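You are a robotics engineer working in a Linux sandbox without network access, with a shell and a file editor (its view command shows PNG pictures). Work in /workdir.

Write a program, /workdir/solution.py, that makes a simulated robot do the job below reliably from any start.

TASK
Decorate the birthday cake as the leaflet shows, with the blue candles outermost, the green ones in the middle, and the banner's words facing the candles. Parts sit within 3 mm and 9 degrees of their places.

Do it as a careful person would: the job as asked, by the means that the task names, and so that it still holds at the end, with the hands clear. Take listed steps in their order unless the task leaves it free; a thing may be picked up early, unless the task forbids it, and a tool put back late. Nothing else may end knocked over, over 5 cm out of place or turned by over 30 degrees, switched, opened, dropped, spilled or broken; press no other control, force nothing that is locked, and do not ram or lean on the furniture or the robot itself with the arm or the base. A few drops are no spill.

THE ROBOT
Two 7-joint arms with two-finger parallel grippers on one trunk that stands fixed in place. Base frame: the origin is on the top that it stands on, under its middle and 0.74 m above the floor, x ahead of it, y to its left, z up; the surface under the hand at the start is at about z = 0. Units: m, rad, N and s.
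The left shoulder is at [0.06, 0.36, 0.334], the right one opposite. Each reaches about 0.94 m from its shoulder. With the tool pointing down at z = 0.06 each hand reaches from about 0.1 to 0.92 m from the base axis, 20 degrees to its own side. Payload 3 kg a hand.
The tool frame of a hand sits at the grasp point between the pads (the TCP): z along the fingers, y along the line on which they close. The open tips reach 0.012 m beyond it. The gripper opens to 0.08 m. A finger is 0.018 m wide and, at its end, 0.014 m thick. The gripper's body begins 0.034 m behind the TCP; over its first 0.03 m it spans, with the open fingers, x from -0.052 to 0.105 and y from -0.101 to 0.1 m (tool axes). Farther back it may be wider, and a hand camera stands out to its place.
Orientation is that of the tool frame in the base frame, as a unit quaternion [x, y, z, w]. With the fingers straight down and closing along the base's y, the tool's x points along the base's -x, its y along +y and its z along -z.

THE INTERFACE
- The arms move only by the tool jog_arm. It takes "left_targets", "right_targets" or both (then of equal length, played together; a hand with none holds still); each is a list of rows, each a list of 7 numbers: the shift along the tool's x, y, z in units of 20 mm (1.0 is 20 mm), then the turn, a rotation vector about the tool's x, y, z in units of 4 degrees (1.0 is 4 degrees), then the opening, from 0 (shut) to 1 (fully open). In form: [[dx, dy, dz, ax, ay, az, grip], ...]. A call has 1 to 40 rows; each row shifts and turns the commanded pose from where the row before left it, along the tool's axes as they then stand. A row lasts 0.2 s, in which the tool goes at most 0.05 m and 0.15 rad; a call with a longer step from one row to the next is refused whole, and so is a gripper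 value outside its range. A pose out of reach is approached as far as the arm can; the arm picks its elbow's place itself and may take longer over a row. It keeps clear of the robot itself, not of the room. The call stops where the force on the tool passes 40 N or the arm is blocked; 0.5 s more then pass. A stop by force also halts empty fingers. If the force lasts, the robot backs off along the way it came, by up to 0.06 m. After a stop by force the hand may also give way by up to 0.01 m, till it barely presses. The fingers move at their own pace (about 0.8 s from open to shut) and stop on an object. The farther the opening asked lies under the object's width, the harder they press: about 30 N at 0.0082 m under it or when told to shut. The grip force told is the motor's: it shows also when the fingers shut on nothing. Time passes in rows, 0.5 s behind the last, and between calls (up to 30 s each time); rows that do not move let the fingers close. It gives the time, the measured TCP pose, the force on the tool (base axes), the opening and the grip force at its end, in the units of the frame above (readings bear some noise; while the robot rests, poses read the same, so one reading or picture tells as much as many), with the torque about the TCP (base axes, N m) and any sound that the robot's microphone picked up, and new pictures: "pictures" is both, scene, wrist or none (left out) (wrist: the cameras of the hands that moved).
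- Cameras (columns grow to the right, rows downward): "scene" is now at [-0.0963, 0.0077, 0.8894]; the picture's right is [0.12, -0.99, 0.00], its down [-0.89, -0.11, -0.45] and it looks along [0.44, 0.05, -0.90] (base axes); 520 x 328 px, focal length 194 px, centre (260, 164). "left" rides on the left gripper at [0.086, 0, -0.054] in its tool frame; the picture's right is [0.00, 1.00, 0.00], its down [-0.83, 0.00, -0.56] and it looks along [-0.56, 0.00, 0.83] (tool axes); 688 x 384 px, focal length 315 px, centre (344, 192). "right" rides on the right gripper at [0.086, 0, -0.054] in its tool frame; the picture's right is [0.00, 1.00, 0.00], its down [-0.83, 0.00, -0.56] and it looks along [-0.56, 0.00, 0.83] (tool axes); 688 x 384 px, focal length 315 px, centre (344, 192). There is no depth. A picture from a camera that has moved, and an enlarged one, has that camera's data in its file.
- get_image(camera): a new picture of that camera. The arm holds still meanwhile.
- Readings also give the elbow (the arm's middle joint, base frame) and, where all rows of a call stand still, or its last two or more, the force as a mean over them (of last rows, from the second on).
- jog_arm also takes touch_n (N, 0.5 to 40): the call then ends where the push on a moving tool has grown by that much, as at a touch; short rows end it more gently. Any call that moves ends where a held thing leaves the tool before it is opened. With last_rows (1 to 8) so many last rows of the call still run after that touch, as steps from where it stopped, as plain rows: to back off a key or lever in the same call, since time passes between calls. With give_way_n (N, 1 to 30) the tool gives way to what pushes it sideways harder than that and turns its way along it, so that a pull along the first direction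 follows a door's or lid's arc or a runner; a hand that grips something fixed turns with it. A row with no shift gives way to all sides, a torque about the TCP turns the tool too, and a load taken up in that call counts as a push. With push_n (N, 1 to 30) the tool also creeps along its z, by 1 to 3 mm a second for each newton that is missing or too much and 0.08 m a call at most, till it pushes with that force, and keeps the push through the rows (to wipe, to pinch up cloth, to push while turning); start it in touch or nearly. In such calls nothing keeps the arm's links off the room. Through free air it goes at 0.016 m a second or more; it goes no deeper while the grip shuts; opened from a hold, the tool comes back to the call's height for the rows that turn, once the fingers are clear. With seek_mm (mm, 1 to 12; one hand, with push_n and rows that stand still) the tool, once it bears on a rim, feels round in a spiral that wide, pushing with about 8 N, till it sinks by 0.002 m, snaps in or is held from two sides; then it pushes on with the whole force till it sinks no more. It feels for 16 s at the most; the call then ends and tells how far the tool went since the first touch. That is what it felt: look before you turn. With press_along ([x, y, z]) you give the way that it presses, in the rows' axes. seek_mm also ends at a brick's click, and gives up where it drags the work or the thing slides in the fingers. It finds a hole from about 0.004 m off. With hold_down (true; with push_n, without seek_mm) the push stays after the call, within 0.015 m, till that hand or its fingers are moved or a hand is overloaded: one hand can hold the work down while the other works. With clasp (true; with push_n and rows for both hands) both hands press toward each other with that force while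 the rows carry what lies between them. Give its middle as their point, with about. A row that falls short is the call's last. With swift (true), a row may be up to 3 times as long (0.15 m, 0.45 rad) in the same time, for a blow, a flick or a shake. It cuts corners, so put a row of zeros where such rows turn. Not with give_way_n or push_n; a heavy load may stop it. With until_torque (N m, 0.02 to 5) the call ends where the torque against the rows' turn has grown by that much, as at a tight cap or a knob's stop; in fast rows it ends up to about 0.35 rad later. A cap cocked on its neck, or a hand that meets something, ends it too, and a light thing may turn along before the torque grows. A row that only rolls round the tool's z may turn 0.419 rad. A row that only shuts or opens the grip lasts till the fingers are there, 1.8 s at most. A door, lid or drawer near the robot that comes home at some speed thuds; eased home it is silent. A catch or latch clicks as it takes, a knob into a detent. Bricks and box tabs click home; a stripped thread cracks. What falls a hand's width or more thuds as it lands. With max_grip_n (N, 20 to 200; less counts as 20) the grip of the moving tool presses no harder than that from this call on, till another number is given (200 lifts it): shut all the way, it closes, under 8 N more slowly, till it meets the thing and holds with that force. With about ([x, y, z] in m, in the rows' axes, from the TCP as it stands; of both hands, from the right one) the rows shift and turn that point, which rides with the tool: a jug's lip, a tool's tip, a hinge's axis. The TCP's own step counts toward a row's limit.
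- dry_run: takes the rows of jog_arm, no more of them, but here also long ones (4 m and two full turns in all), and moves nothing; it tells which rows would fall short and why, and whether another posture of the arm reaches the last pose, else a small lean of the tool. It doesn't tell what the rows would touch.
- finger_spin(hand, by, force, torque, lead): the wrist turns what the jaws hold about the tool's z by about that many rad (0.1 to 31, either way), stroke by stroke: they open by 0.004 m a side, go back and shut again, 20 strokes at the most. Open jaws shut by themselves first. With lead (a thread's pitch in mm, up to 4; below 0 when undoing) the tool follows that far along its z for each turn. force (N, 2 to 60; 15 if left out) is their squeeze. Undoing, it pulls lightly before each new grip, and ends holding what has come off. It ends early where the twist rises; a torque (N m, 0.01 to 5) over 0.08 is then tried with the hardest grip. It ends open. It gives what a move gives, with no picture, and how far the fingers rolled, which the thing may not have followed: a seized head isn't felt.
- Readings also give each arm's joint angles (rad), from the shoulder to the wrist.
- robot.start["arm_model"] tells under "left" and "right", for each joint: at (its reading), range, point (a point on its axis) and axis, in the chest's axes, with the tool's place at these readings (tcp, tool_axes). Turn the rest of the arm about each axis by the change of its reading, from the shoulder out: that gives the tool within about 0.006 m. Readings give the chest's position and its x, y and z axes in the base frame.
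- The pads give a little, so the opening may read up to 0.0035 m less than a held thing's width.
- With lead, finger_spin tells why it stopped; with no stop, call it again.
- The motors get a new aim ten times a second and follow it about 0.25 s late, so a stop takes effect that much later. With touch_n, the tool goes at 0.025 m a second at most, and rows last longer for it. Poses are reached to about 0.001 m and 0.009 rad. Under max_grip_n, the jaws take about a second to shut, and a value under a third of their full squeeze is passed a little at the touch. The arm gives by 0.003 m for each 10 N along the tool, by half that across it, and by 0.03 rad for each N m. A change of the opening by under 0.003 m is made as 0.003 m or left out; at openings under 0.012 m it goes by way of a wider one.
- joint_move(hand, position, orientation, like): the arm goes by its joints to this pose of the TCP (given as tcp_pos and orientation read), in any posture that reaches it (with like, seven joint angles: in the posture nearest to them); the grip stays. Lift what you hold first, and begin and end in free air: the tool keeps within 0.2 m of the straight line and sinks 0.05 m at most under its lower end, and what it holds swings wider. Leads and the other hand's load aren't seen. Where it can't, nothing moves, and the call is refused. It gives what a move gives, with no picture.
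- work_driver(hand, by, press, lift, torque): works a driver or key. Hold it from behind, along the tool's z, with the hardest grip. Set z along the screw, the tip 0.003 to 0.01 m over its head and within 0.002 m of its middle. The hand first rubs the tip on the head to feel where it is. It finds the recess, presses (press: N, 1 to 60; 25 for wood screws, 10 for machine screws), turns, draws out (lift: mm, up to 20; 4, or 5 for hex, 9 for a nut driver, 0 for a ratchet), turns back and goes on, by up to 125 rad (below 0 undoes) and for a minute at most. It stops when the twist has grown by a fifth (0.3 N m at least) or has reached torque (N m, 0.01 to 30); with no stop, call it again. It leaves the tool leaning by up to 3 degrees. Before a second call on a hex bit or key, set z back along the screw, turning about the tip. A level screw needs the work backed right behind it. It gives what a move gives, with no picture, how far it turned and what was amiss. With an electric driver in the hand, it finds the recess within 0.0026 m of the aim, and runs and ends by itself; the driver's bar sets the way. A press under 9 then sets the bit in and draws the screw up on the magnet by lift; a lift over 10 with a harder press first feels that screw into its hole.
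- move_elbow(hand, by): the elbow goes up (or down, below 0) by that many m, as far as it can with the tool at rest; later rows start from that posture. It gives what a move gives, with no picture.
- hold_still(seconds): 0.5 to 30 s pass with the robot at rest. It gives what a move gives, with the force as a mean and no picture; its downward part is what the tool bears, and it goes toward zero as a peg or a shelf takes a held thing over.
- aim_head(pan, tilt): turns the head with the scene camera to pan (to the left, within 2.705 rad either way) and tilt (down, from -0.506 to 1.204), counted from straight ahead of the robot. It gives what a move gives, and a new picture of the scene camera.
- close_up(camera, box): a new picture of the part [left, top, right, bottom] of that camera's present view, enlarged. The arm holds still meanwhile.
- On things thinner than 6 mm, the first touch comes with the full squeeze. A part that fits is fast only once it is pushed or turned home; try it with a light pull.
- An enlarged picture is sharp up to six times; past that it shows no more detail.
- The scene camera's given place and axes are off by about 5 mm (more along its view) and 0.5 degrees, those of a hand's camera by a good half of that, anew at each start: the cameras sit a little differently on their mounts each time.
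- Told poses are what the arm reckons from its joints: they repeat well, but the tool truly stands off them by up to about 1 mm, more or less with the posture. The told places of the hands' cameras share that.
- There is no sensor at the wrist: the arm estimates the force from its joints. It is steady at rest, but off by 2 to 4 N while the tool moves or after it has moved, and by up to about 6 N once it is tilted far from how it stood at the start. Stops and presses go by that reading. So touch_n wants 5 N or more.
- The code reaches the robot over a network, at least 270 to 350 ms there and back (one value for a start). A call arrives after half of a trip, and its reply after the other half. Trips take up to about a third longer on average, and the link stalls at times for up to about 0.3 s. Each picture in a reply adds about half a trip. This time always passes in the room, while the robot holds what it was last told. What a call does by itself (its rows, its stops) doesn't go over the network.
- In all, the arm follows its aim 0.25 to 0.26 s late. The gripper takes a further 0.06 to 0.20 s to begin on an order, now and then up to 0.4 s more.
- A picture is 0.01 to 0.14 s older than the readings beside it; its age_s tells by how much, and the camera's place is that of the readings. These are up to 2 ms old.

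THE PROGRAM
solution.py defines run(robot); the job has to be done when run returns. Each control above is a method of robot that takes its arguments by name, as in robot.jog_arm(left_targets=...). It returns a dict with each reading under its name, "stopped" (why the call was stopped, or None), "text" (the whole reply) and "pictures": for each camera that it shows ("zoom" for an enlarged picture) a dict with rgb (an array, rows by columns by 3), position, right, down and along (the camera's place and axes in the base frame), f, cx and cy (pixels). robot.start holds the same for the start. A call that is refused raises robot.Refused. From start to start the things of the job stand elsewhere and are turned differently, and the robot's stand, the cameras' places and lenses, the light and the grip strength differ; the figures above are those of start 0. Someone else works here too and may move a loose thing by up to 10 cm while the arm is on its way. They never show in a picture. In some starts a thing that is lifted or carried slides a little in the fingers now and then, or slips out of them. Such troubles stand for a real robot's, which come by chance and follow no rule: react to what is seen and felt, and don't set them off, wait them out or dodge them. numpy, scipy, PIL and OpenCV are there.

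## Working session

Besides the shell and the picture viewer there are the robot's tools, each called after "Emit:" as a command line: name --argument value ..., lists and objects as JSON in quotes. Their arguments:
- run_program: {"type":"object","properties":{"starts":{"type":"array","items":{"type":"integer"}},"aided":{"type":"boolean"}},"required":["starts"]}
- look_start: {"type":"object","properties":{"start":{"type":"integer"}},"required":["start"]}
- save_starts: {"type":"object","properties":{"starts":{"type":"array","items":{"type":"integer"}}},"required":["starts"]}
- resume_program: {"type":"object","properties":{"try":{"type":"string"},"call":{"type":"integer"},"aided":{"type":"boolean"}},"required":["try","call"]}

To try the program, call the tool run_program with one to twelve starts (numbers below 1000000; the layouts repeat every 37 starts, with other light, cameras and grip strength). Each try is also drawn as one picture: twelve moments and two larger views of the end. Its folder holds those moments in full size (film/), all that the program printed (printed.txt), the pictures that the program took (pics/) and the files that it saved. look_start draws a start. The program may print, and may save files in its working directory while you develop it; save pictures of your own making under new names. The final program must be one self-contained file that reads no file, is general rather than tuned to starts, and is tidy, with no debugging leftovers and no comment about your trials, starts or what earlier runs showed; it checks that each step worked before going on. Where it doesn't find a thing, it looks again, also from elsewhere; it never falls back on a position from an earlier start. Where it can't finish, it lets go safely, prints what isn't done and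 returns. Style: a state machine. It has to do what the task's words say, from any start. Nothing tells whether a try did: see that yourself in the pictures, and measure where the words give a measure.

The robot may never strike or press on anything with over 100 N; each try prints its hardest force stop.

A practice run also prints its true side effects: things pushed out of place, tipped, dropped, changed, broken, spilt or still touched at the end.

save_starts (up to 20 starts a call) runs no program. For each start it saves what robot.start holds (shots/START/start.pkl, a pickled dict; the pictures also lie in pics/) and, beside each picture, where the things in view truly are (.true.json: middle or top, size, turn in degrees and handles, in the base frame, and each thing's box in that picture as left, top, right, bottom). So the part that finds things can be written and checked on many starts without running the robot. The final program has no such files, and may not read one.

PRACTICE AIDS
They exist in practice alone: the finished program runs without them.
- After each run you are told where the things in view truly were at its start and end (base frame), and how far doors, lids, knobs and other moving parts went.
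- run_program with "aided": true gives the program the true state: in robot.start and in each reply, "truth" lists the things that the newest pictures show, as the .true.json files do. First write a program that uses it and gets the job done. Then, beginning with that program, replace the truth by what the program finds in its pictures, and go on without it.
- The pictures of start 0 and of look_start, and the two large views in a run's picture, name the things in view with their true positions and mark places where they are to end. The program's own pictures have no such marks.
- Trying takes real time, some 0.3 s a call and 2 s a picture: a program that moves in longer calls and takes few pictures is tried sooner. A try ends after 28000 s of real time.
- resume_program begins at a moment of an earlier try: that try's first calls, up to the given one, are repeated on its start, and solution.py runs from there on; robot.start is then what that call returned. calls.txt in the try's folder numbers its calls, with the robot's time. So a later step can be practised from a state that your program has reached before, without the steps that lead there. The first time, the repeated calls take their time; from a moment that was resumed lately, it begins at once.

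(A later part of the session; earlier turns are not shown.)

Emit:
run_program --starts '[20,21,22,23,24,25,26,27,28,29,30,31]'

```text
start 20: the program ran to its end; ended at 1808 s after 860 calls; force stops 0; side effects: none; picture: runs/026_start20/film.png
truly, at the start (base frame, m): birthday cake middle [0.325, -0.24, 0.047], turned 7.0 degrees; sugar rose middle [0.554, 0.134, 0.021], turned 145.0 degrees; sugar rose middle [0.279, 0.206, 0.021], turned -12.0 degrees; sugar rose middle [0.187, 0.103, 0.021], turned -153.0 degrees; candle holder middle [0.575, 0.054, 0.008], turned 59.0 degrees; candle holder middle [0.472, -0.001, 0.012], turned 141.0 degrees; candle holder middle [0.532, 0.067, 0.008], turned 34.0 degrees; candle holder middle [0.21, 0.05, 0.008], turned -112.0 degrees; striped banner post middle [0.317, -0.574, 0.081], turned -66.0 degrees; birthday banner middle [0.249, -0.522, 0.038], turned -66.0 degrees; gold star middle [0.301, -0.531, 0.048], turned -66.0 degrees; cake leaflet middle [0.606, -0.207, 0.133], turned -89.0 degrees; candle stand middle [0.225, -0.533, 0.026], turned -66.0 degrees; rose stand middle [0.357, 0.055, 0.015], turned -90.0 degrees
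truly, at the end (base frame, m): birthday cake middle [0.325, -0.24, 0.047], turned 7.0 degrees; sugar rose middle [0.358, -0.229, 0.086], turned -5.0 degrees; sugar rose middle [0.326, -0.254, 0.086], turned -127.0 degrees; sugar rose middle [0.29, -0.236, 0.086], turned -50.0 degrees; candle holder middle [0.351, -0.307, 0.084], turned 123.0 degrees; candle holder middle [0.259, -0.266, 0.084], turned 46.0 degrees; candle holder middle [0.314, -0.31, 0.084], turned -106.0 degrees; candle holder middle [0.381, -0.285, 0.084], turned -164.0 degrees; candle holder middle [0.394, -0.251, 0.084], turned -110.0 degrees; candle holder middle [0.281, -0.295, 0.084], turned -123.0 degrees; blue candle middle [0.259, -0.266, 0.127], turned -43.0 degrees; yellow candle middle [0.281, -0.295, 0.127], turned 7.0 degrees; green candle middle [0.351, -0.307, 0.127], turned 26.0 degrees; green candle middle [0.314, -0.309, 0.127], turned -79.0 degrees; yellow candle middle [0.381, -0.284, 0.127], turned -51.0 degrees; blue candle middle [0.394, -0.251, 0.127], turned -8.0 degrees
done 20 t=1808 real=4443 cpu=578 ['400:the right hand did not get hold of the candle holder', '454:the candle holder is no longer there']

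start 21: the program ran to its end; ended at 2293 s after 1033 calls; force stops 0; side effects: none; picture: runs/026_start21/film.png
truly, at the start (base frame, m): birthday cake middle [0.316, -0.059, 0.047], turned -177.0 degrees; sugar rose middle [0.33, 0.158, 0.029], turned 142.0 degrees; sugar rose middle [0.606, 0.332, 0.02], turned -158.0 degrees; sugar rose middle [0.479, 0.161, 0.02], turned 177.0 degrees; candle holder middle [0.582, 0.187, 0.008], turned -2.0 degrees; candle holder middle [0.499, 0.282, 0.008], turned -113.0 degrees; striped banner post middle [0.397, -0.279, 0.081], turned -106.0 degrees; birthday banner middle [0.335, -0.342, 0.038], turned -106.0 degrees; gold star middle [0.385, -0.327, 0.048], turned -106.0 degrees; gold star middle [0.37, -0.381, 0.048], turned -106.0 degrees; cake leaflet middle [0.628, -0.052, 0.133], turned -89.0 degrees; candle stand middle [0.31, -0.335, 0.026], turned -106.0 degrees; rose stand middle [0.357, 0.255, 0.015], turned -90.0 degrees
truly, at the end (base frame, m): birthday cake middle [0.218, -0.053, 0.047], turned -175.0 degrees; sugar rose middle [0.253, -0.057, 0.086], turned -107.0 degrees; sugar rose middle [0.185, -0.063, 0.086], turned -77.0 degrees; sugar rose middle [0.217, -0.038, 0.086], turned -171.0 degrees; candle holder middle [0.193, 0.014, 0.084], turned -180.0 degrees; candle holder middle [0.163, -0.007, 0.084], turned 55.0 degrees; candle holder middle [0.148, -0.04, 0.084], turned 70.0 degrees; yellow candle middle [0.163, -0.007, 0.127], turned -90.0 degrees; blue candle middle [0.147, -0.04, 0.127], turned -60.0 degrees; striped banner post middle [0.281, -0.096, 0.122], turned -56.0 degrees; striped banner post middle [0.162, -0.106, 0.122], turned -45.0 degrees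; birthday banner middle [0.222, -0.102, 0.167], turned -176.0 degrees; gold star middle [0.282, -0.097, 0.205], turned 3.0 degrees; gold star middle [0.163, -0.107, 0.205], turned -174.0 degrees
done 20 t=2293 real=5444 cpu=795 ['40:the left hand did not get hold of the rose', '96:the seat of the red rose at (0, -14) mm is not to be made out', '147:the seat of the red rose at (0, -14) mm is not to be made out', '184:the left hand did not get hold of the rose', '193:the left hand did not get hold of the rose', '197:no hand gets at the rose', '751:the left hand did not get hold of the candle holder']

start 22: the program ran to its end; ended at 2020 s after 957 calls; force stops 0; side effects: none; picture: runs/026_start22/film.png
truly, at the start (base frame, m): birthday cake middle [0.226, -0.176, 0.047], turned 178.0 degrees; sugar rose middle [0.554, 0.27, 0.02], turned 58.0 degrees; sugar rose middle [0.321, 0.296, 0.02], turned -61.0 degrees; sugar rose middle [0.599, 0.172, 0.02], turned 102.0 degrees; candle holder middle [0.131, 0.251, 0.008], turned 41.0 degrees; candle holder middle [0.143, 0.034, 0.008], turned 137.0 degrees; candle holder middle [0.529, 0.113, 0.013], turned -162.0 degrees; candle holder middle [0.173, 0.16, 0.008], turned -47.0 degrees; candle holder middle [0.106, -0.014, 0.013], turned 30.0 degrees; blue candle middle [0.359, -0.447, 0.043], turned -86.0 degrees; yellow candle middle [0.31, -0.39, 0.043], turned -86.0 degrees; green candle middle [0.318, -0.51, 0.043], turned -86.0 degrees; green candle middle [0.355, -0.387, 0.043], turned -86.0 degrees; yellow candle middle [0.363, -0.507, 0.043], turned -86.0 degrees; blue candle middle [0.314, -0.45, 0.043], turned -86.0 degrees; striped banner post middle [0.442, -0.365,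 0.081], turned -86.0 degrees
truly, at the end (base frame, m): birthday cake middle [0.226, -0.176, 0.047], turned 178.0 degrees; sugar rose middle [0.259, -0.185, 0.086], turned -136.0 degrees; sugar rose middle [0.226, -0.162, 0.086], turned 12.0 degrees; sugar rose middle [0.191, -0.184, 0.086], turned 107.0 degrees; candle holder middle [0.177, -0.125, 0.084], turned -173.0 degrees; candle holder middle [0.246, -0.109, 0.084], turned 133.0 degrees; candle holder middle [0.295, -0.16, 0.084], turned -33.0 degrees; candle holder middle [0.158, -0.156, 0.084], turned 147.0 degrees; candle holder middle [0.278, -0.127, 0.084], turned -128.0 degrees; candle holder middle [0.209, -0.108, 0.084], turned 100.0 degrees; blue candle middle [0.296, -0.16, 0.127], turned -27.0 degrees; yellow candle middle [0.278, -0.128, 0.127], turned -12.0 degrees; green candle middle [0.209, -0.107, 0.127], turned -32.0 degrees; green candle middle [0.247, -0.109, 0.127], turned -67.0 degrees; yellow candle middle [0.177, -0.125, 0.127], turned 7.0 degrees; blue candle middle [0.158, -0.156, 0.127], turned 7.0 degrees
done 20 t=2020 real=4895 cpu=644 []

start 23: the program ran to its end; ended at 1949 s after 993 calls; force stops 0; side effects: none; picture: runs/026_start23/film.png
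truly, at the start (base frame, m): birthday cake middle [0.272, -0.23, 0.047], turned -176.0 degrees; sugar rose middle [0.542, 0.032, 0.02], turned 100.0 degrees; sugar rose middle [0.554, 0.152, 0.02], turned 10.0 degrees; candle holder middle [0.42, -0.114, 0.013], turned 131.0 degrees; candle holder middle [0.528, -0.131, 0.008], turned -180.0 degrees; blue candle middle [0.281, -0.501, 0.043], turned -86.0 degrees; green candle middle [0.277, -0.441, 0.043], turned -86.0 degrees; yellow candle middle [0.284, -0.561, 0.043], turned -86.0 degrees; striped banner post middle [0.364, -0.419, 0.081], turned -86.0 degrees; striped banner post middle [0.373, -0.57, 0.081], turned -86.0 degrees; birthday banner middle [0.327, -0.498, 0.038], turned -86.0 degrees; gold star middle [0.369, -0.468, 0.048], turned -86.0 degrees; gold star middle [0.372, -0.524, 0.048], turned -86.0 degrees; cake leaflet middle [0.638, -0.195, 0.133], turned -89.0 degrees; candle stand middle [0.301, -0.5, 0.026], turned -86.0 degrees; rose stand middle [0.357, 0.055, 0.015], turned -90.0 degrees
truly, at the end (base frame, m): birthday cake middle [0.272, -0.23, 0.047], turned -176.0 degrees; sugar rose middle [0.306, -0.235, 0.086], turned 136.0 degrees; sugar rose middle [0.271, -0.216, 0.086], turned 76.0 degrees; sugar rose middle [0.238, -0.24, 0.086], turned 72.0 degrees; candle holder middle [0.218, -0.183, 0.084], turned 83.0 degrees; candle holder middle [0.318, -0.177, 0.084], turned 130.0 degrees; candle holder middle [0.286, -0.16, 0.084], turned -105.0 degrees; candle holder middle [0.249, -0.163, 0.084], turned -74.0 degrees; candle holder middle [0.339, -0.207, 0.084], turned -53.0 degrees; candle holder middle [0.202, -0.216, 0.084], turned 118.0 degrees; blue candle middle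 [0.339, -0.207, 0.127], turned -16.0 degrees; yellow candle middle [0.318, -0.176, 0.127], turned 67.0 degrees; green candle middle [0.249, -0.163, 0.127], turned -31.0 degrees; green candle middle [0.286, -0.16, 0.127], turned -52.0 degrees; yellow candle middle [0.219, -0.184, 0.127], turned 19.0 degrees; blue candle middle [0.202, -0.216, 0.127], turned 60.0 degrees
done 20 t=1949 real=4547 cpu=522 ['265:the banner is not to be made out in the fingers']

start 24: the program ran to its end; ended at 1616 s after 796 calls; force stops 0; side effects: none; picture: runs/026_start24/film.png
truly, at the start (base frame, m): birthday cake middle [0.31, -0.077, 0.047], turned 90.0 degrees; sugar rose middle [0.527, -0.035, 0.021], turned -31.0 degrees; sugar rose middle [0.487, 0.44, 0.02], turned 103.0 degrees; sugar rose middle [0.2, 0.048, 0.021], turned -83.0 degrees; candle holder middle [0.513, 0.326, 0.008], turned 159.0 degrees; candle holder middle [0.469, 0.261, 0.013], turned 85.0 degrees; striped banner post middle [0.415, -0.277, 0.081], turned -93.0 degrees; striped banner post middle [0.407, -0.428, 0.081], turned -93.0 degrees; birthday banner middle [0.369, -0.351, 0.038], turned -93.0 degrees; gold star middle [0.415, -0.325, 0.048], turned -93.0 degrees; gold star middle [0.412, -0.381, 0.048], turned -93.0 degrees; cake leaflet middle [0.64, -0.029, 0.133], turned -89.0 degrees; candle stand middle [0.343, -0.35, 0.026], turned -93.0 degrees; rose stand middle [0.357, 0.255, 0.015], turned -90.0 degrees
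truly, at the end (base frame, m): birthday cake middle [0.31, -0.077, 0.047], turned 90.0 degrees; sugar rose middle [0.302, -0.043, 0.086], turned 2.0 degrees; sugar rose middle [0.324, -0.077, 0.086], turned 80.0 degrees; sugar rose middle [0.302, -0.111, 0.086], turned 104.0 degrees; candle holder middle [0.36, -0.027, 0.084], turned -112.0 degrees; candle holder middle [0.361, -0.128, 0.084], turned -165.0 degrees; candle holder middle [0.379, -0.059, 0.084], turned 82.0 degrees; candle holder middle [0.379, -0.096, 0.084], turned -68.0 degrees; candle holder middle [0.328, -0.009, 0.084], turned 92.0 degrees; candle holder middle [0.328, -0.146, 0.084], turned 66.0 degrees; blue candle middle [0.329, -0.146, 0.127], turned -110.0 degrees; yellow candle middle [0.36, -0.128, 0.127], turned -80.0 degrees; green candle middle [0.379, -0.059, 0.127], turned 170.0 degrees; green candle middle [0.379, -0.096, 0.127], turned -45.0 degrees; yellow candle middle [0.36, -0.027, 0.127], turned 180.0 degrees; blue candle middle [0.328, -0.01, 0.127], turned -120.0 degrees
done 20 t=1616 real=3962 cpu=430 []

start 25: the program ran to its end; ended at 1799 s after 899 calls; force stops 0; side effects: none; picture: runs/026_start25/film.png
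truly, at the start (base frame, m): birthday cake middle [0.281, 0.043, 0.047], turned -90.0 degrees; sugar rose middle [0.528, 0.455, 0.021], turned 123.0 degrees; sugar rose middle [0.367, 0.211, 0.014], turned -27.0 degrees; sugar rose middle [0.241, 0.51, 0.02], turned -133.0 degrees; candle holder middle [0.538, 0.308, 0.008], turned 92.0 degrees; candle holder middle [0.181, 0.204, 0.008], turned -176.0 degrees; candle holder middle [0.585, 0.373, 0.008], turned -7.0 degrees; candle holder middle [0.134, 0.176, 0.008], turned -70.0 degrees; striped banner post middle [0.437, -0.147, 0.081], turned -98.0 degrees; striped banner post middle [0.416, -0.296, 0.081], turned -98.0 degrees; birthday banner middle [0.385, -0.217, 0.038], turned -98.0 degrees; gold star middle [0.432, -0.195, 0.048], turned -98.0 degrees; gold star middle [0.424, -0.25, 0.048], turned -98.0 degrees; cake leaflet middle [0.637, 0.036, 0.133], turned -87.0 degrees; candle stand middle [0.359, -0.213, 0.026], turned -98.0 degrees; rose stand middle [0.357, 0.355, 0.015], turned -90.0 degrees
truly, at the end (base frame, m): birthday cake middle [0.281, 0.043, 0.047], turned -90.0 degrees; sugar rose middle [0.289, 0.077, 0.086], turned -74.0 degrees; sugar rose middle [0.29, 0.009, 0.086], turned 111.0 degrees; sugar rose middle [0.267, 0.043, 0.086], turned 107.0 degrees; candle holder middle [0.231, 0.093, 0.084], turned -61.0 degrees; candle holder middle [0.23, -0.008, 0.084], turned -171.0 degrees; candle holder middle [0.213, 0.025, 0.084], turned -10.0 degrees; candle holder middle [0.263, -0.025, 0.084], turned 37.0 degrees; candle holder middle [0.262, 0.112, 0.084], turned -145.0 degrees; candle holder middle [0.213, 0.062, 0.084], turned 179.0 degrees; blue candle middle [0.262,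 0.112, 0.127], turned 5.0 degrees; yellow candle middle [0.231, 0.093, 0.127], turned 136.0 degrees; green candle middle [0.212, 0.025, 0.127], turned -135.0 degrees; green candle middle [0.212, 0.062, 0.127], turned -170.0 degrees; yellow candle middle [0.23, -0.008, 0.127], turned 115.0 degrees; blue candle middle [0.263, -0.026, 0.127], turned -30.0 degrees
done 20 t=1799 real=4590 cpu=600 ['159:the left hand did not get hold of the rose', '170:the rose has slid in the fingers']

start 26: the program ran to its end; ended at 2290 s after 1010 calls; force stops 0; side effects: none; picture: runs/026_start26/film.png
truly, at the start (base frame, m): birthday cake middle [0.339, -0.135, 0.047], turned -84.0 degrees; sugar rose middle [0.475, 0.061, 0.014], turned 92.0 degrees; sugar rose middle [0.43, 0.276, 0.021], turned 147.0 degrees; sugar rose middle [0.199, 0.022, 0.02], turned 50.0 degrees; candle holder middle [0.103, 0.206, 0.013], turned -70.0 degrees; candle holder middle [0.089, 0.073, 0.008], turned -147.0 degrees; candle holder middle [0.196, 0.232, 0.012], turned -61.0 degrees; candle holder middle [0.138, 0.156, 0.013], turned -89.0 degrees; blue candle middle [0.298, -0.462, 0.043], turned -78.0 degrees; green candle middle [0.286, -0.403, 0.043], turned -78.0 degrees; yellow candle middle [0.31, -0.521, 0.043], turned -78.0 degrees; striped banner post middle [0.368, -0.369, 0.081], turned -78.0 degrees; striped banner post middle [0.399, -0.517, 0.081], turned -78.0 degrees; birthday banner middle [0.343, -0.452, 0.038], turned -78.0 degrees; gold star middle [0.38, -0.416, 0.048], turned -78.0 degrees; gold star middle [0.391, -0.471, 0.048], turned -78.0 degrees
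truly, at the end (base frame, m): birthday cake middle [0.339, -0.135, 0.047], turned -84.0 degrees; sugar rose middle [0.351, -0.168, 0.086], turned -135.0 degrees; sugar rose middle [0.325, -0.136, 0.086], turned 5.0 degrees; sugar rose middle [0.344, -0.101, 0.086], turned -90.0 degrees; candle holder middle [0.283, -0.091, 0.084], turned 111.0 degrees; candle holder middle [0.295, -0.19, 0.084], turned 17.0 degrees; candle holder middle [0.273, -0.161, 0.084], turned 17.0 degrees; candle holder middle [0.269, -0.125, 0.084], turned -13.0 degrees; candle holder middle [0.329, -0.206, 0.084], turned 78.0 degrees; candle holder middle [0.313, -0.068, 0.084], turned -168.0 degrees; blue candle middle [0.313, -0.068, 0.127], turned 101.0 degrees; yellow candle middle [0.283, -0.091, 0.127], turned 72.0 degrees; green candle middle [0.273, -0.161, 0.127], turned -93.0 degrees; green candle middle [0.268, -0.124, 0.127], turned 162.0 degrees; yellow candle middle [0.295, -0.19, 0.127], turned -69.0 degrees; blue candle middle [0.33, -0.206, 0.127], turned -128.0 degrees
done 20 t=2290 real=5444 cpu=862 ['138:no hand gets at the rose', '194:the right hand did not get hold of the rose', '203:the right hand did not get hold of the rose', '221:the right hand did not get hold of the rose', '255:the right hand did not get hold of the rose', '564:the candle holder is no longer there', '699:the left hand did not get hold of the candle holder']

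start 27: the program ran to its end; ended at 1787 s after 919 calls; force stops 0; side effects: none; picture: runs/026_start27/film.png
truly, at the start (base frame, m): birthday cake middle [0.391, -0.113, 0.047], turned -91.0 degrees; sugar rose middle [0.496, 0.326, 0.02], turned 49.0 degrees; sugar rose middle [0.399, 0.388, 0.02], turned 50.0 degrees; sugar rose middle [0.274, 0.457, 0.02], turned 140.0 degrees; blue candle middle [0.362, -0.374, 0.043], turned -116.0 degrees; yellow candle middle [0.347, -0.3, 0.043], turned -116.0 degrees; green candle middle [0.295, -0.408, 0.043], turned -116.0 degrees; green candle middle [0.388, -0.32, 0.043], turned -116.0 degrees; yellow candle middle [0.335, -0.428, 0.043], turned -116.0 degrees; blue candle middle [0.321, -0.354, 0.043], turned -116.0 degrees; striped banner post middle [0.474, -0.344, 0.081], turned -116.0 degrees; striped banner post middle [0.408, -0.479, 0.081], turned -116.0 degrees; birthday banner middle [0.403, -0.394, 0.038], turned -116.0 degrees; gold star middle [0.455, -0.388, 0.048], turned -116.0 degrees; gold star middle [0.43, -0.438, 0.048], turned -116.0 degrees; cake leaflet middle [0.645, 0.018, 0.133], turned -92.0 degrees
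truly, at the end (base frame, m): birthday cake middle [0.391, -0.113, 0.047], turned -91.0 degrees; sugar rose middle [0.4, -0.078, 0.086], turned 170.0 degrees; sugar rose middle [0.377, -0.112, 0.086], turned -110.0 degrees; sugar rose middle [0.398, -0.147, 0.086], turned 134.0 degrees; candle holder middle [0.375, -0.044, 0.084], turned -128.0 degrees; candle holder middle [0.371, -0.181, 0.084], turned -31.0 degrees; candle holder middle [0.34, -0.162, 0.084], turned -6.0 degrees; blue candle middle [0.374, -0.044, 0.127], turned 74.0 degrees; yellow candle middle [0.342, -0.062, 0.127], turned 155.0 degrees; green candle middle [0.321, -0.131, 0.127], turned -147.0 degrees; green candle middle [0.323, -0.092, 0.127], turned -126.0 degrees; yellow candle middle [0.34, -0.162, 0.127], turned -121.0 degrees; blue candle middle [0.37, -0.18, 0.127], turned 9.0 degrees; striped banner post middle [0.441, -0.054, 0.122], turned -58.0 degrees; striped banner post middle [0.439, -0.174, 0.122], turned -82.0 degrees; birthday banner middle [0.441, -0.115, 0.167], turned -91.0 degrees
done 20 t=1787 real=4466 cpu=548 ['34:no camera gets a view', '34:no camera gets a view', '34:no hand gets at the rose']

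start 28: the program ran to its end; ended at 1755 s after 845 calls; force stops 0; side effects: none; picture: runs/026_start28/film.png
truly, at the start (base frame, m): birthday cake middle [0.374, -0.228, 0.047], turned -86.0 degrees; sugar rose middle [0.369, -0.081, 0.02], turned 5.0 degrees; sugar rose middle [0.2, -0.034, 0.02], turned -164.0 degrees; sugar rose middle [0.558, 0.184, 0.02], turned -139.0 degrees; candle holder middle [0.482, -0.036, 0.013], turned -143.0 degrees; candle holder middle [0.542, 0.178, 0.013], turned 176.0 degrees; candle holder middle [0.501, 0.102, 0.008], turned -163.0 degrees; yellow candle middle [0.304, -0.573, 0.043], turned -54.0 degrees; striped banner post middle [0.296, -0.411, 0.081], turned -54.0 degrees; striped banner post middle [0.384, -0.533, 0.081], turned -54.0 degrees; birthday banner middle [0.306, -0.497, 0.038], turned -54.0 degrees; gold star middle [0.326, -0.449, 0.048], turned -54.0 degrees; gold star middle [0.358, -0.494, 0.048], turned -54.0 degrees; cake leaflet middle [0.636, -0.193, 0.133], turned -88.0 degrees; candle stand middle [0.285, -0.512, 0.026], turned -54.0 degrees; rose stand middle [0.357, 0.055, 0.015], turned -90.0 degrees
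truly, at the end (base frame, m): birthday cake middle [0.374, -0.228, 0.047], turned -86.0 degrees; sugar rose middle [0.36, -0.229, 0.086], turned 1.0 degrees; sugar rose middle [0.379, -0.194, 0.086], turned -162.0 degrees; sugar rose middle [0.385, -0.262, 0.086], turned 23.0 degrees; candle holder middle [0.326, -0.281, 0.084], turned 81.0 degrees; candle holder middle [0.306, -0.251, 0.084], turned -18.0 degrees; candle holder middle [0.351, -0.162, 0.084], turned 99.0 degrees; candle holder middle [0.32, -0.182, 0.084], turned -88.0 degrees; candle holder middle [0.304, -0.215, 0.084], turned 4.0 degrees; candle holder middle [0.36, -0.298, 0.084], turned 39.0 degrees; blue candle middle [0.35, -0.161, 0.127], turned 89.0 degrees; yellow candle middle [0.32, -0.182, 0.127], turned 159.0 degrees; green candle middle [0.306, -0.251, 0.127], turned 104.0 degrees; green candle middle [0.304, -0.215, 0.127], turned 49.0 degrees; yellow candle middle [0.326, -0.281, 0.127], turned -42.0 degrees; blue candle middle [0.36, -0.298, 0.127], turned -102.0 degrees
done 20 t=1755 real=4533 cpu=565 []

start 29: the program ran to its end; ended at 1599 s after 845 calls; force stops 0; side effects: none; picture: runs/026_start29/film.png
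truly, at the start (base frame, m): birthday cake middle [0.381, -0.135, 0.047], turned -90.0 degrees; sugar rose middle [0.252, 0.205, 0.02], turned 151.0 degrees; sugar rose middle [0.431, -0.001, 0.02], turned 122.0 degrees; sugar rose middle [0.368, 0.376, 0.02], turned 168.0 degrees; yellow candle middle [0.367, -0.472, 0.043], turned -62.0 degrees; striped banner post middle [0.379, -0.31, 0.081], turned -62.0 degrees; striped banner post middle [0.451, -0.443, 0.081], turned -62.0 degrees; birthday banner middle [0.379, -0.397, 0.038], turned -62.0 degrees; gold star middle [0.404, -0.352, 0.048], turned -62.0 degrees; gold star middle [0.431, -0.401, 0.048], turned -62.0 degrees; cake leaflet middle [0.627, -0.108, 0.133], turned -92.0 degrees; candle stand middle [0.356, -0.41, 0.026], turned -62.0 degrees; rose stand middle [0.357, 0.155, 0.015], turned -90.0 degrees
truly, at the end (base frame, m): birthday cake middle [0.381, -0.135, 0.047], turned -90.0 degrees; sugar rose middle [0.367, -0.135, 0.086], turned -49.0 degrees; sugar rose middle [0.389, -0.169, 0.086], turned -140.0 degrees; sugar rose middle [0.389, -0.101, 0.086], turned 17.0 degrees; candle holder middle [0.312, -0.117, 0.084], turned 132.0 degrees; candle holder middle [0.331, -0.185, 0.084], turned -84.0 degrees; candle holder middle [0.313, -0.154, 0.084], turned -92.0 degrees; candle holder middle [0.33, -0.084, 0.084], turned -149.0 degrees; candle holder middle [0.364, -0.204, 0.084], turned -24.0 degrees; candle holder middle [0.361, -0.067, 0.084], turned -162.0 degrees; blue candle middle [0.361, -0.067, 0.127], turned 75.0 degrees; yellow candle middle [0.33, -0.085, 0.127], turned 91.0 degrees; green candle middle [0.313, -0.155, 0.127], turned -100.0 degrees; green candle middle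 [0.312, -0.117, 0.127], turned -80.0 degrees; yellow candle middle [0.331, -0.185, 0.127], turned -59.0 degrees; blue candle middle [0.364, -0.205, 0.127], turned -100.0 degrees
done 20 t=1599 real=3977 cpu=458 []

start 30: the program ran to its end; ended at 1971 s after 922 calls; force stops 0; side effects: none; picture: runs/026_start30/film.png
truly, at the start (base frame, m): birthday cake middle [0.351, -0.163, 0.047], turned -88.0 degrees; sugar rose middle [0.306, 0.018, 0.02], turned -25.0 degrees; sugar rose middle [0.446, 0.324, 0.02], turned 133.0 degrees; sugar rose middle [0.207, 0.327, 0.02], turned 64.0 degrees; candle holder middle [0.16, 0.242, 0.012], turned 159.0 degrees; candle holder middle [0.46, 0.153, 0.012], turned -57.0 degrees; candle holder middle [0.206, -0.076, 0.013], turned 154.0 degrees; candle holder middle [0.171, 0.141, 0.008], turned 178.0 degrees; blue candle middle [0.378, -0.437, 0.043], turned -111.0 degrees; green candle middle [0.4, -0.381, 0.043], turned -111.0 degrees; striped banner post middle [0.488, -0.398, 0.081], turned -111.0 degrees; striped banner post middle [0.433, -0.538, 0.081], turned -111.0 degrees; birthday banner middle [0.421, -0.454, 0.038], turned -111.0 degrees; gold star middle [0.472, -0.444, 0.048], turned -111.0 degrees; gold star middle [0.452, -0.496, 0.048], turned -111.0 degrees; candle stand middle [0.397, -0.444, 0.026], turned -111.0 degrees
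truly, at the end (base frame, m): birthday cake middle [0.351, -0.163, 0.047], turned -88.0 degrees; sugar rose middle [0.337, -0.163, 0.086], turned -11.0 degrees; sugar rose middle [0.36, -0.197, 0.086], turned -135.0 degrees; sugar rose middle [0.358, -0.129, 0.086], turned -116.0 degrees; candle holder middle [0.299, -0.115, 0.084], turned -123.0 degrees; candle holder middle [0.283, -0.185, 0.084], turned 153.0 degrees; candle holder middle [0.336, -0.233, 0.084], turned 177.0 degrees; candle holder middle [0.303, -0.216, 0.084], turned 19.0 degrees; candle holder middle [0.33, -0.095, 0.084], turned -7.0 degrees; candle holder middle [0.281, -0.148, 0.084], turned 45.0 degrees; blue candle middle [0.33, -0.095, 0.127], turned 37.0 degrees; yellow candle middle [0.298, -0.115, 0.127], turned 133.0 degrees; green candle middle [0.284, -0.185, 0.127], turned -28.0 degrees; green candle middle [0.282, -0.149, 0.127], turned -32.0 degrees; yellow candle middle [0.303, -0.216, 0.127], turned -102.0 degrees; blue candle middle [0.336, -0.232, 0.127], turned 7.0 degrees
done 20 t=1970 real=4690 cpu=592 []

start 31: the program ran to its end; ended at 1533 s after 819 calls; force stops 0; side effects: none; picture: runs/026_start31/film.png
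truly, at the start (base frame, m): birthday cake middle [0.27, -0.127, 0.047], turned 73.0 degrees; sugar rose middle [0.57, 0.154, 0.02], turned 127.0 degrees; sugar rose middle [0.239, 0.141, 0.02], turned 178.0 degrees; sugar rose middle [0.543, 0.193, 0.021], turned -15.0 degrees; candle holder middle [0.103, 0.162, 0.013], turned -145.0 degrees; candle holder middle [0.482, 0.306, 0.008], turned -58.0 degrees; candle holder middle [0.455, 0.067, 0.008], turned 41.0 degrees; candle holder middle [0.194, 0.18, 0.012], turned 74.0 degrees; candle holder middle [0.454, 0.044, 0.013], turned -123.0 degrees; blue candle middle [0.34, -0.428, 0.043], turned -103.0 degrees; green candle middle [0.354, -0.37, 0.043], turned -103.0 degrees; striped banner post middle [0.443, -0.374, 0.081], turned -103.0 degrees; striped banner post middle [0.409, -0.521, 0.081], turned -103.0 degrees; birthday banner middle [0.385, -0.439, 0.038], turned -103.0 degrees; gold star middle [0.434, -0.421, 0.048], turned -103.0 degrees; gold star middle [0.421, -0.476, 0.048], turned -103.0 degrees
truly, at the end (base frame, m): birthday cake middle [0.27, -0.127, 0.047], turned 73.0 degrees; sugar rose middle [0.272, -0.092, 0.086], turned 84.0 degrees; sugar rose middle [0.284, -0.131, 0.086], turned -102.0 degrees; sugar rose middle [0.252, -0.157, 0.086], turned -8.0 degrees; candle holder middle [0.341, -0.13, 0.084], turned 118.0 degrees; candle holder middle [0.331, -0.165, 0.084], turned -84.0 degrees; candle holder middle [0.334, -0.093, 0.084], turned -59.0 degrees; candle holder middle [0.304, -0.189, 0.084], turned 102.0 degrees; candle holder middle [0.267, -0.198, 0.084], turned 32.0 degrees; candle holder middle [0.308, -0.067, 0.084], turned 31.0 degrees; blue candle middle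 [0.266, -0.198, 0.127], turned -77.0 degrees; yellow candle middle [0.304, -0.189, 0.127], turned -133.0 degrees; green candle middle [0.341, -0.13, 0.127], turned -32.0 degrees; green candle middle [0.331, -0.165, 0.127], turned -137.0 degrees; yellow candle middle [0.334, -0.093, 0.127], turned -127.0 degrees; blue candle middle [0.309, -0.068, 0.127], turned -112.0 degrees
done 20 t=1532 real=3929 cpu=457 []
```

```bash
cd /workdir; cat /tmp/ps.txt; ls runs/026_start21 runs/026_start21/film; diff -r src /tmp/src_b26 && echo same; grep -a -n "has been moved\|out of place\|SOUND\|slipped\|REFUSED" runs/026_start*/log.txt | cut -c1-170 | awk -F: '{print $1": "$3}' | cut -c1-110 | sort | uniq -c | head -40
```

```text
 02:03:14 up 13:07,  0 users,  load average: 4.72, 4.35, 3.79
USER       PID %CPU %MEM    VSZ   RSS TTY      STAT START   TIME COMMAND
agent    10533  100  0.1   7112  4264 ?        R    02:03   0:00 ps aux --sort=-%cpu
runs/026_start21:
calls.txt
film
film.png
fits
log.txt
pics
printed.txt
q.txt
solution.py
states

runs/026_start21/film:
00_0s.png
01_47s.png
02_104s.png
03_179s.png
04_282s.png
05_475s.png
06_835s.png
07_1027s.png
08_1264s.png
09_1585s.png
10_1956s.png
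11_2293s.png
same
      1 runs/026_start21/log.txt:     REFUSED joint_move it found no way there; nothing moved [-0.275, 0.162, 1.29, 2.
      1 runs/026_start21/log.txt:     REFUSED joint_move it found no way there; nothing moved [-0.465, -0.158, 1.552, 
      1 runs/026_start21/log.txt:     REFUSED joint_move it found no way there; nothing moved [0.515, 0.447, 0.554, 1.
      1 runs/026_start22/log.txt:     REFUSED joint_move it found no way there; nothing moved [-0.53, 0.383, 0.491, 2.
      1 runs/026_start22/log.txt:     REFUSED joint_move it found no way there; nothing moved [0.058, 0.467, 0.838, 2.
      1 runs/026_start22/log.txt:     REFUSED joint_move it found no way there; nothing moved [0.069, 0.4, 0.49, 2.092
      1 runs/026_start23/log.txt:     REFUSED joint_move it found no way there; nothing moved [-0.061, 0.366, 0.875, 2
      1 runs/026_start23/log.txt:     REFUSED joint_move it found no way there; nothing moved [-0.121, -0.15, 0.199, 2
      1 runs/026_start23/log.txt:     REFUSED joint_move it found no way there; nothing moved [-0.403, -0.493, 0.446, 
      2 runs/026_start23/log.txt:     REFUSED joint_move it found no way there; nothing moved [-0.619, -0.497, 0.591, 
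      1 runs/026_start23/log.txt:     REFUSED joint_move it found no way there; nothing moved [-1.532, -0.513, 1.214, 
      1 runs/026_start23/log.txt:     REFUSED joint_move it found no way there; nothing moved [0.712, 0.331, 0.323, 2.
      1 runs/026_start24/log.txt:     REFUSED joint_move it found no way there; nothing moved [-0.501, 0.157, 1.52, 2.
      1 runs/026_start24/log.txt:     REFUSED joint_move it found no way there; nothing moved [0.156, 0.464, 0.597, 2.
      1 runs/026_start25/log.txt:     REFUSED joint_move it found no way there; nothing moved [-0.086, 0.36, 0.142, 2.
      1 runs/026_start26/log.txt:     REFUSED joint_move it found no way there; nothing moved [0.215, -1.012, 0.151, 2
      1 runs/026_start26/log.txt:     REFUSED joint_move it found no way there; nothing moved [0.454, -0.187, -0.733, 
      1 runs/026_start27/log.txt:     REFUSED joint_move it found no way there; nothing moved [-0.322, 0.174, 0.495, 2
      2 runs/026_start27/log.txt:     REFUSED joint_move it found no way there; nothing moved [-0.324, 0.044, 1.586, 2
      1 runs/026_start27/log.txt:     REFUSED joint_move it found no way there; nothing moved [-0.894, 0.109, 1.442, 2
      1 runs/026_start27/log.txt:     REFUSED joint_move it found no way there; nothing moved [-1.195, -0.069, 1.309, 
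      1 runs/026_start28/log.txt:     REFUSED joint_move it found no way there; nothing moved [-0.024, -0.606, 0.66, 2
      1 runs/026_start28/log.txt:     REFUSED joint_move it found no way there; nothing moved [0.225, 0.642, 0.545, 1.
      1 runs/026_start29/log.txt:     REFUSED joint_move it found no way there; nothing moved [0.055, 0.13, 0.545, 2.2
      1 runs/026_start30/log.txt:     REFUSED joint_move it found no way there; nothing moved [-0.191, 0.293, 1.431, 2
      1 runs/026_start30/log.txt:     REFUSED joint_move it found no way there; nothing moved [0.01, 0.392, 0.524, 2.0
      1 runs/026_start30/log.txt:     REFUSED joint_move it found no way there; nothing moved [0.664, 0.458, 0.438, 1.
```

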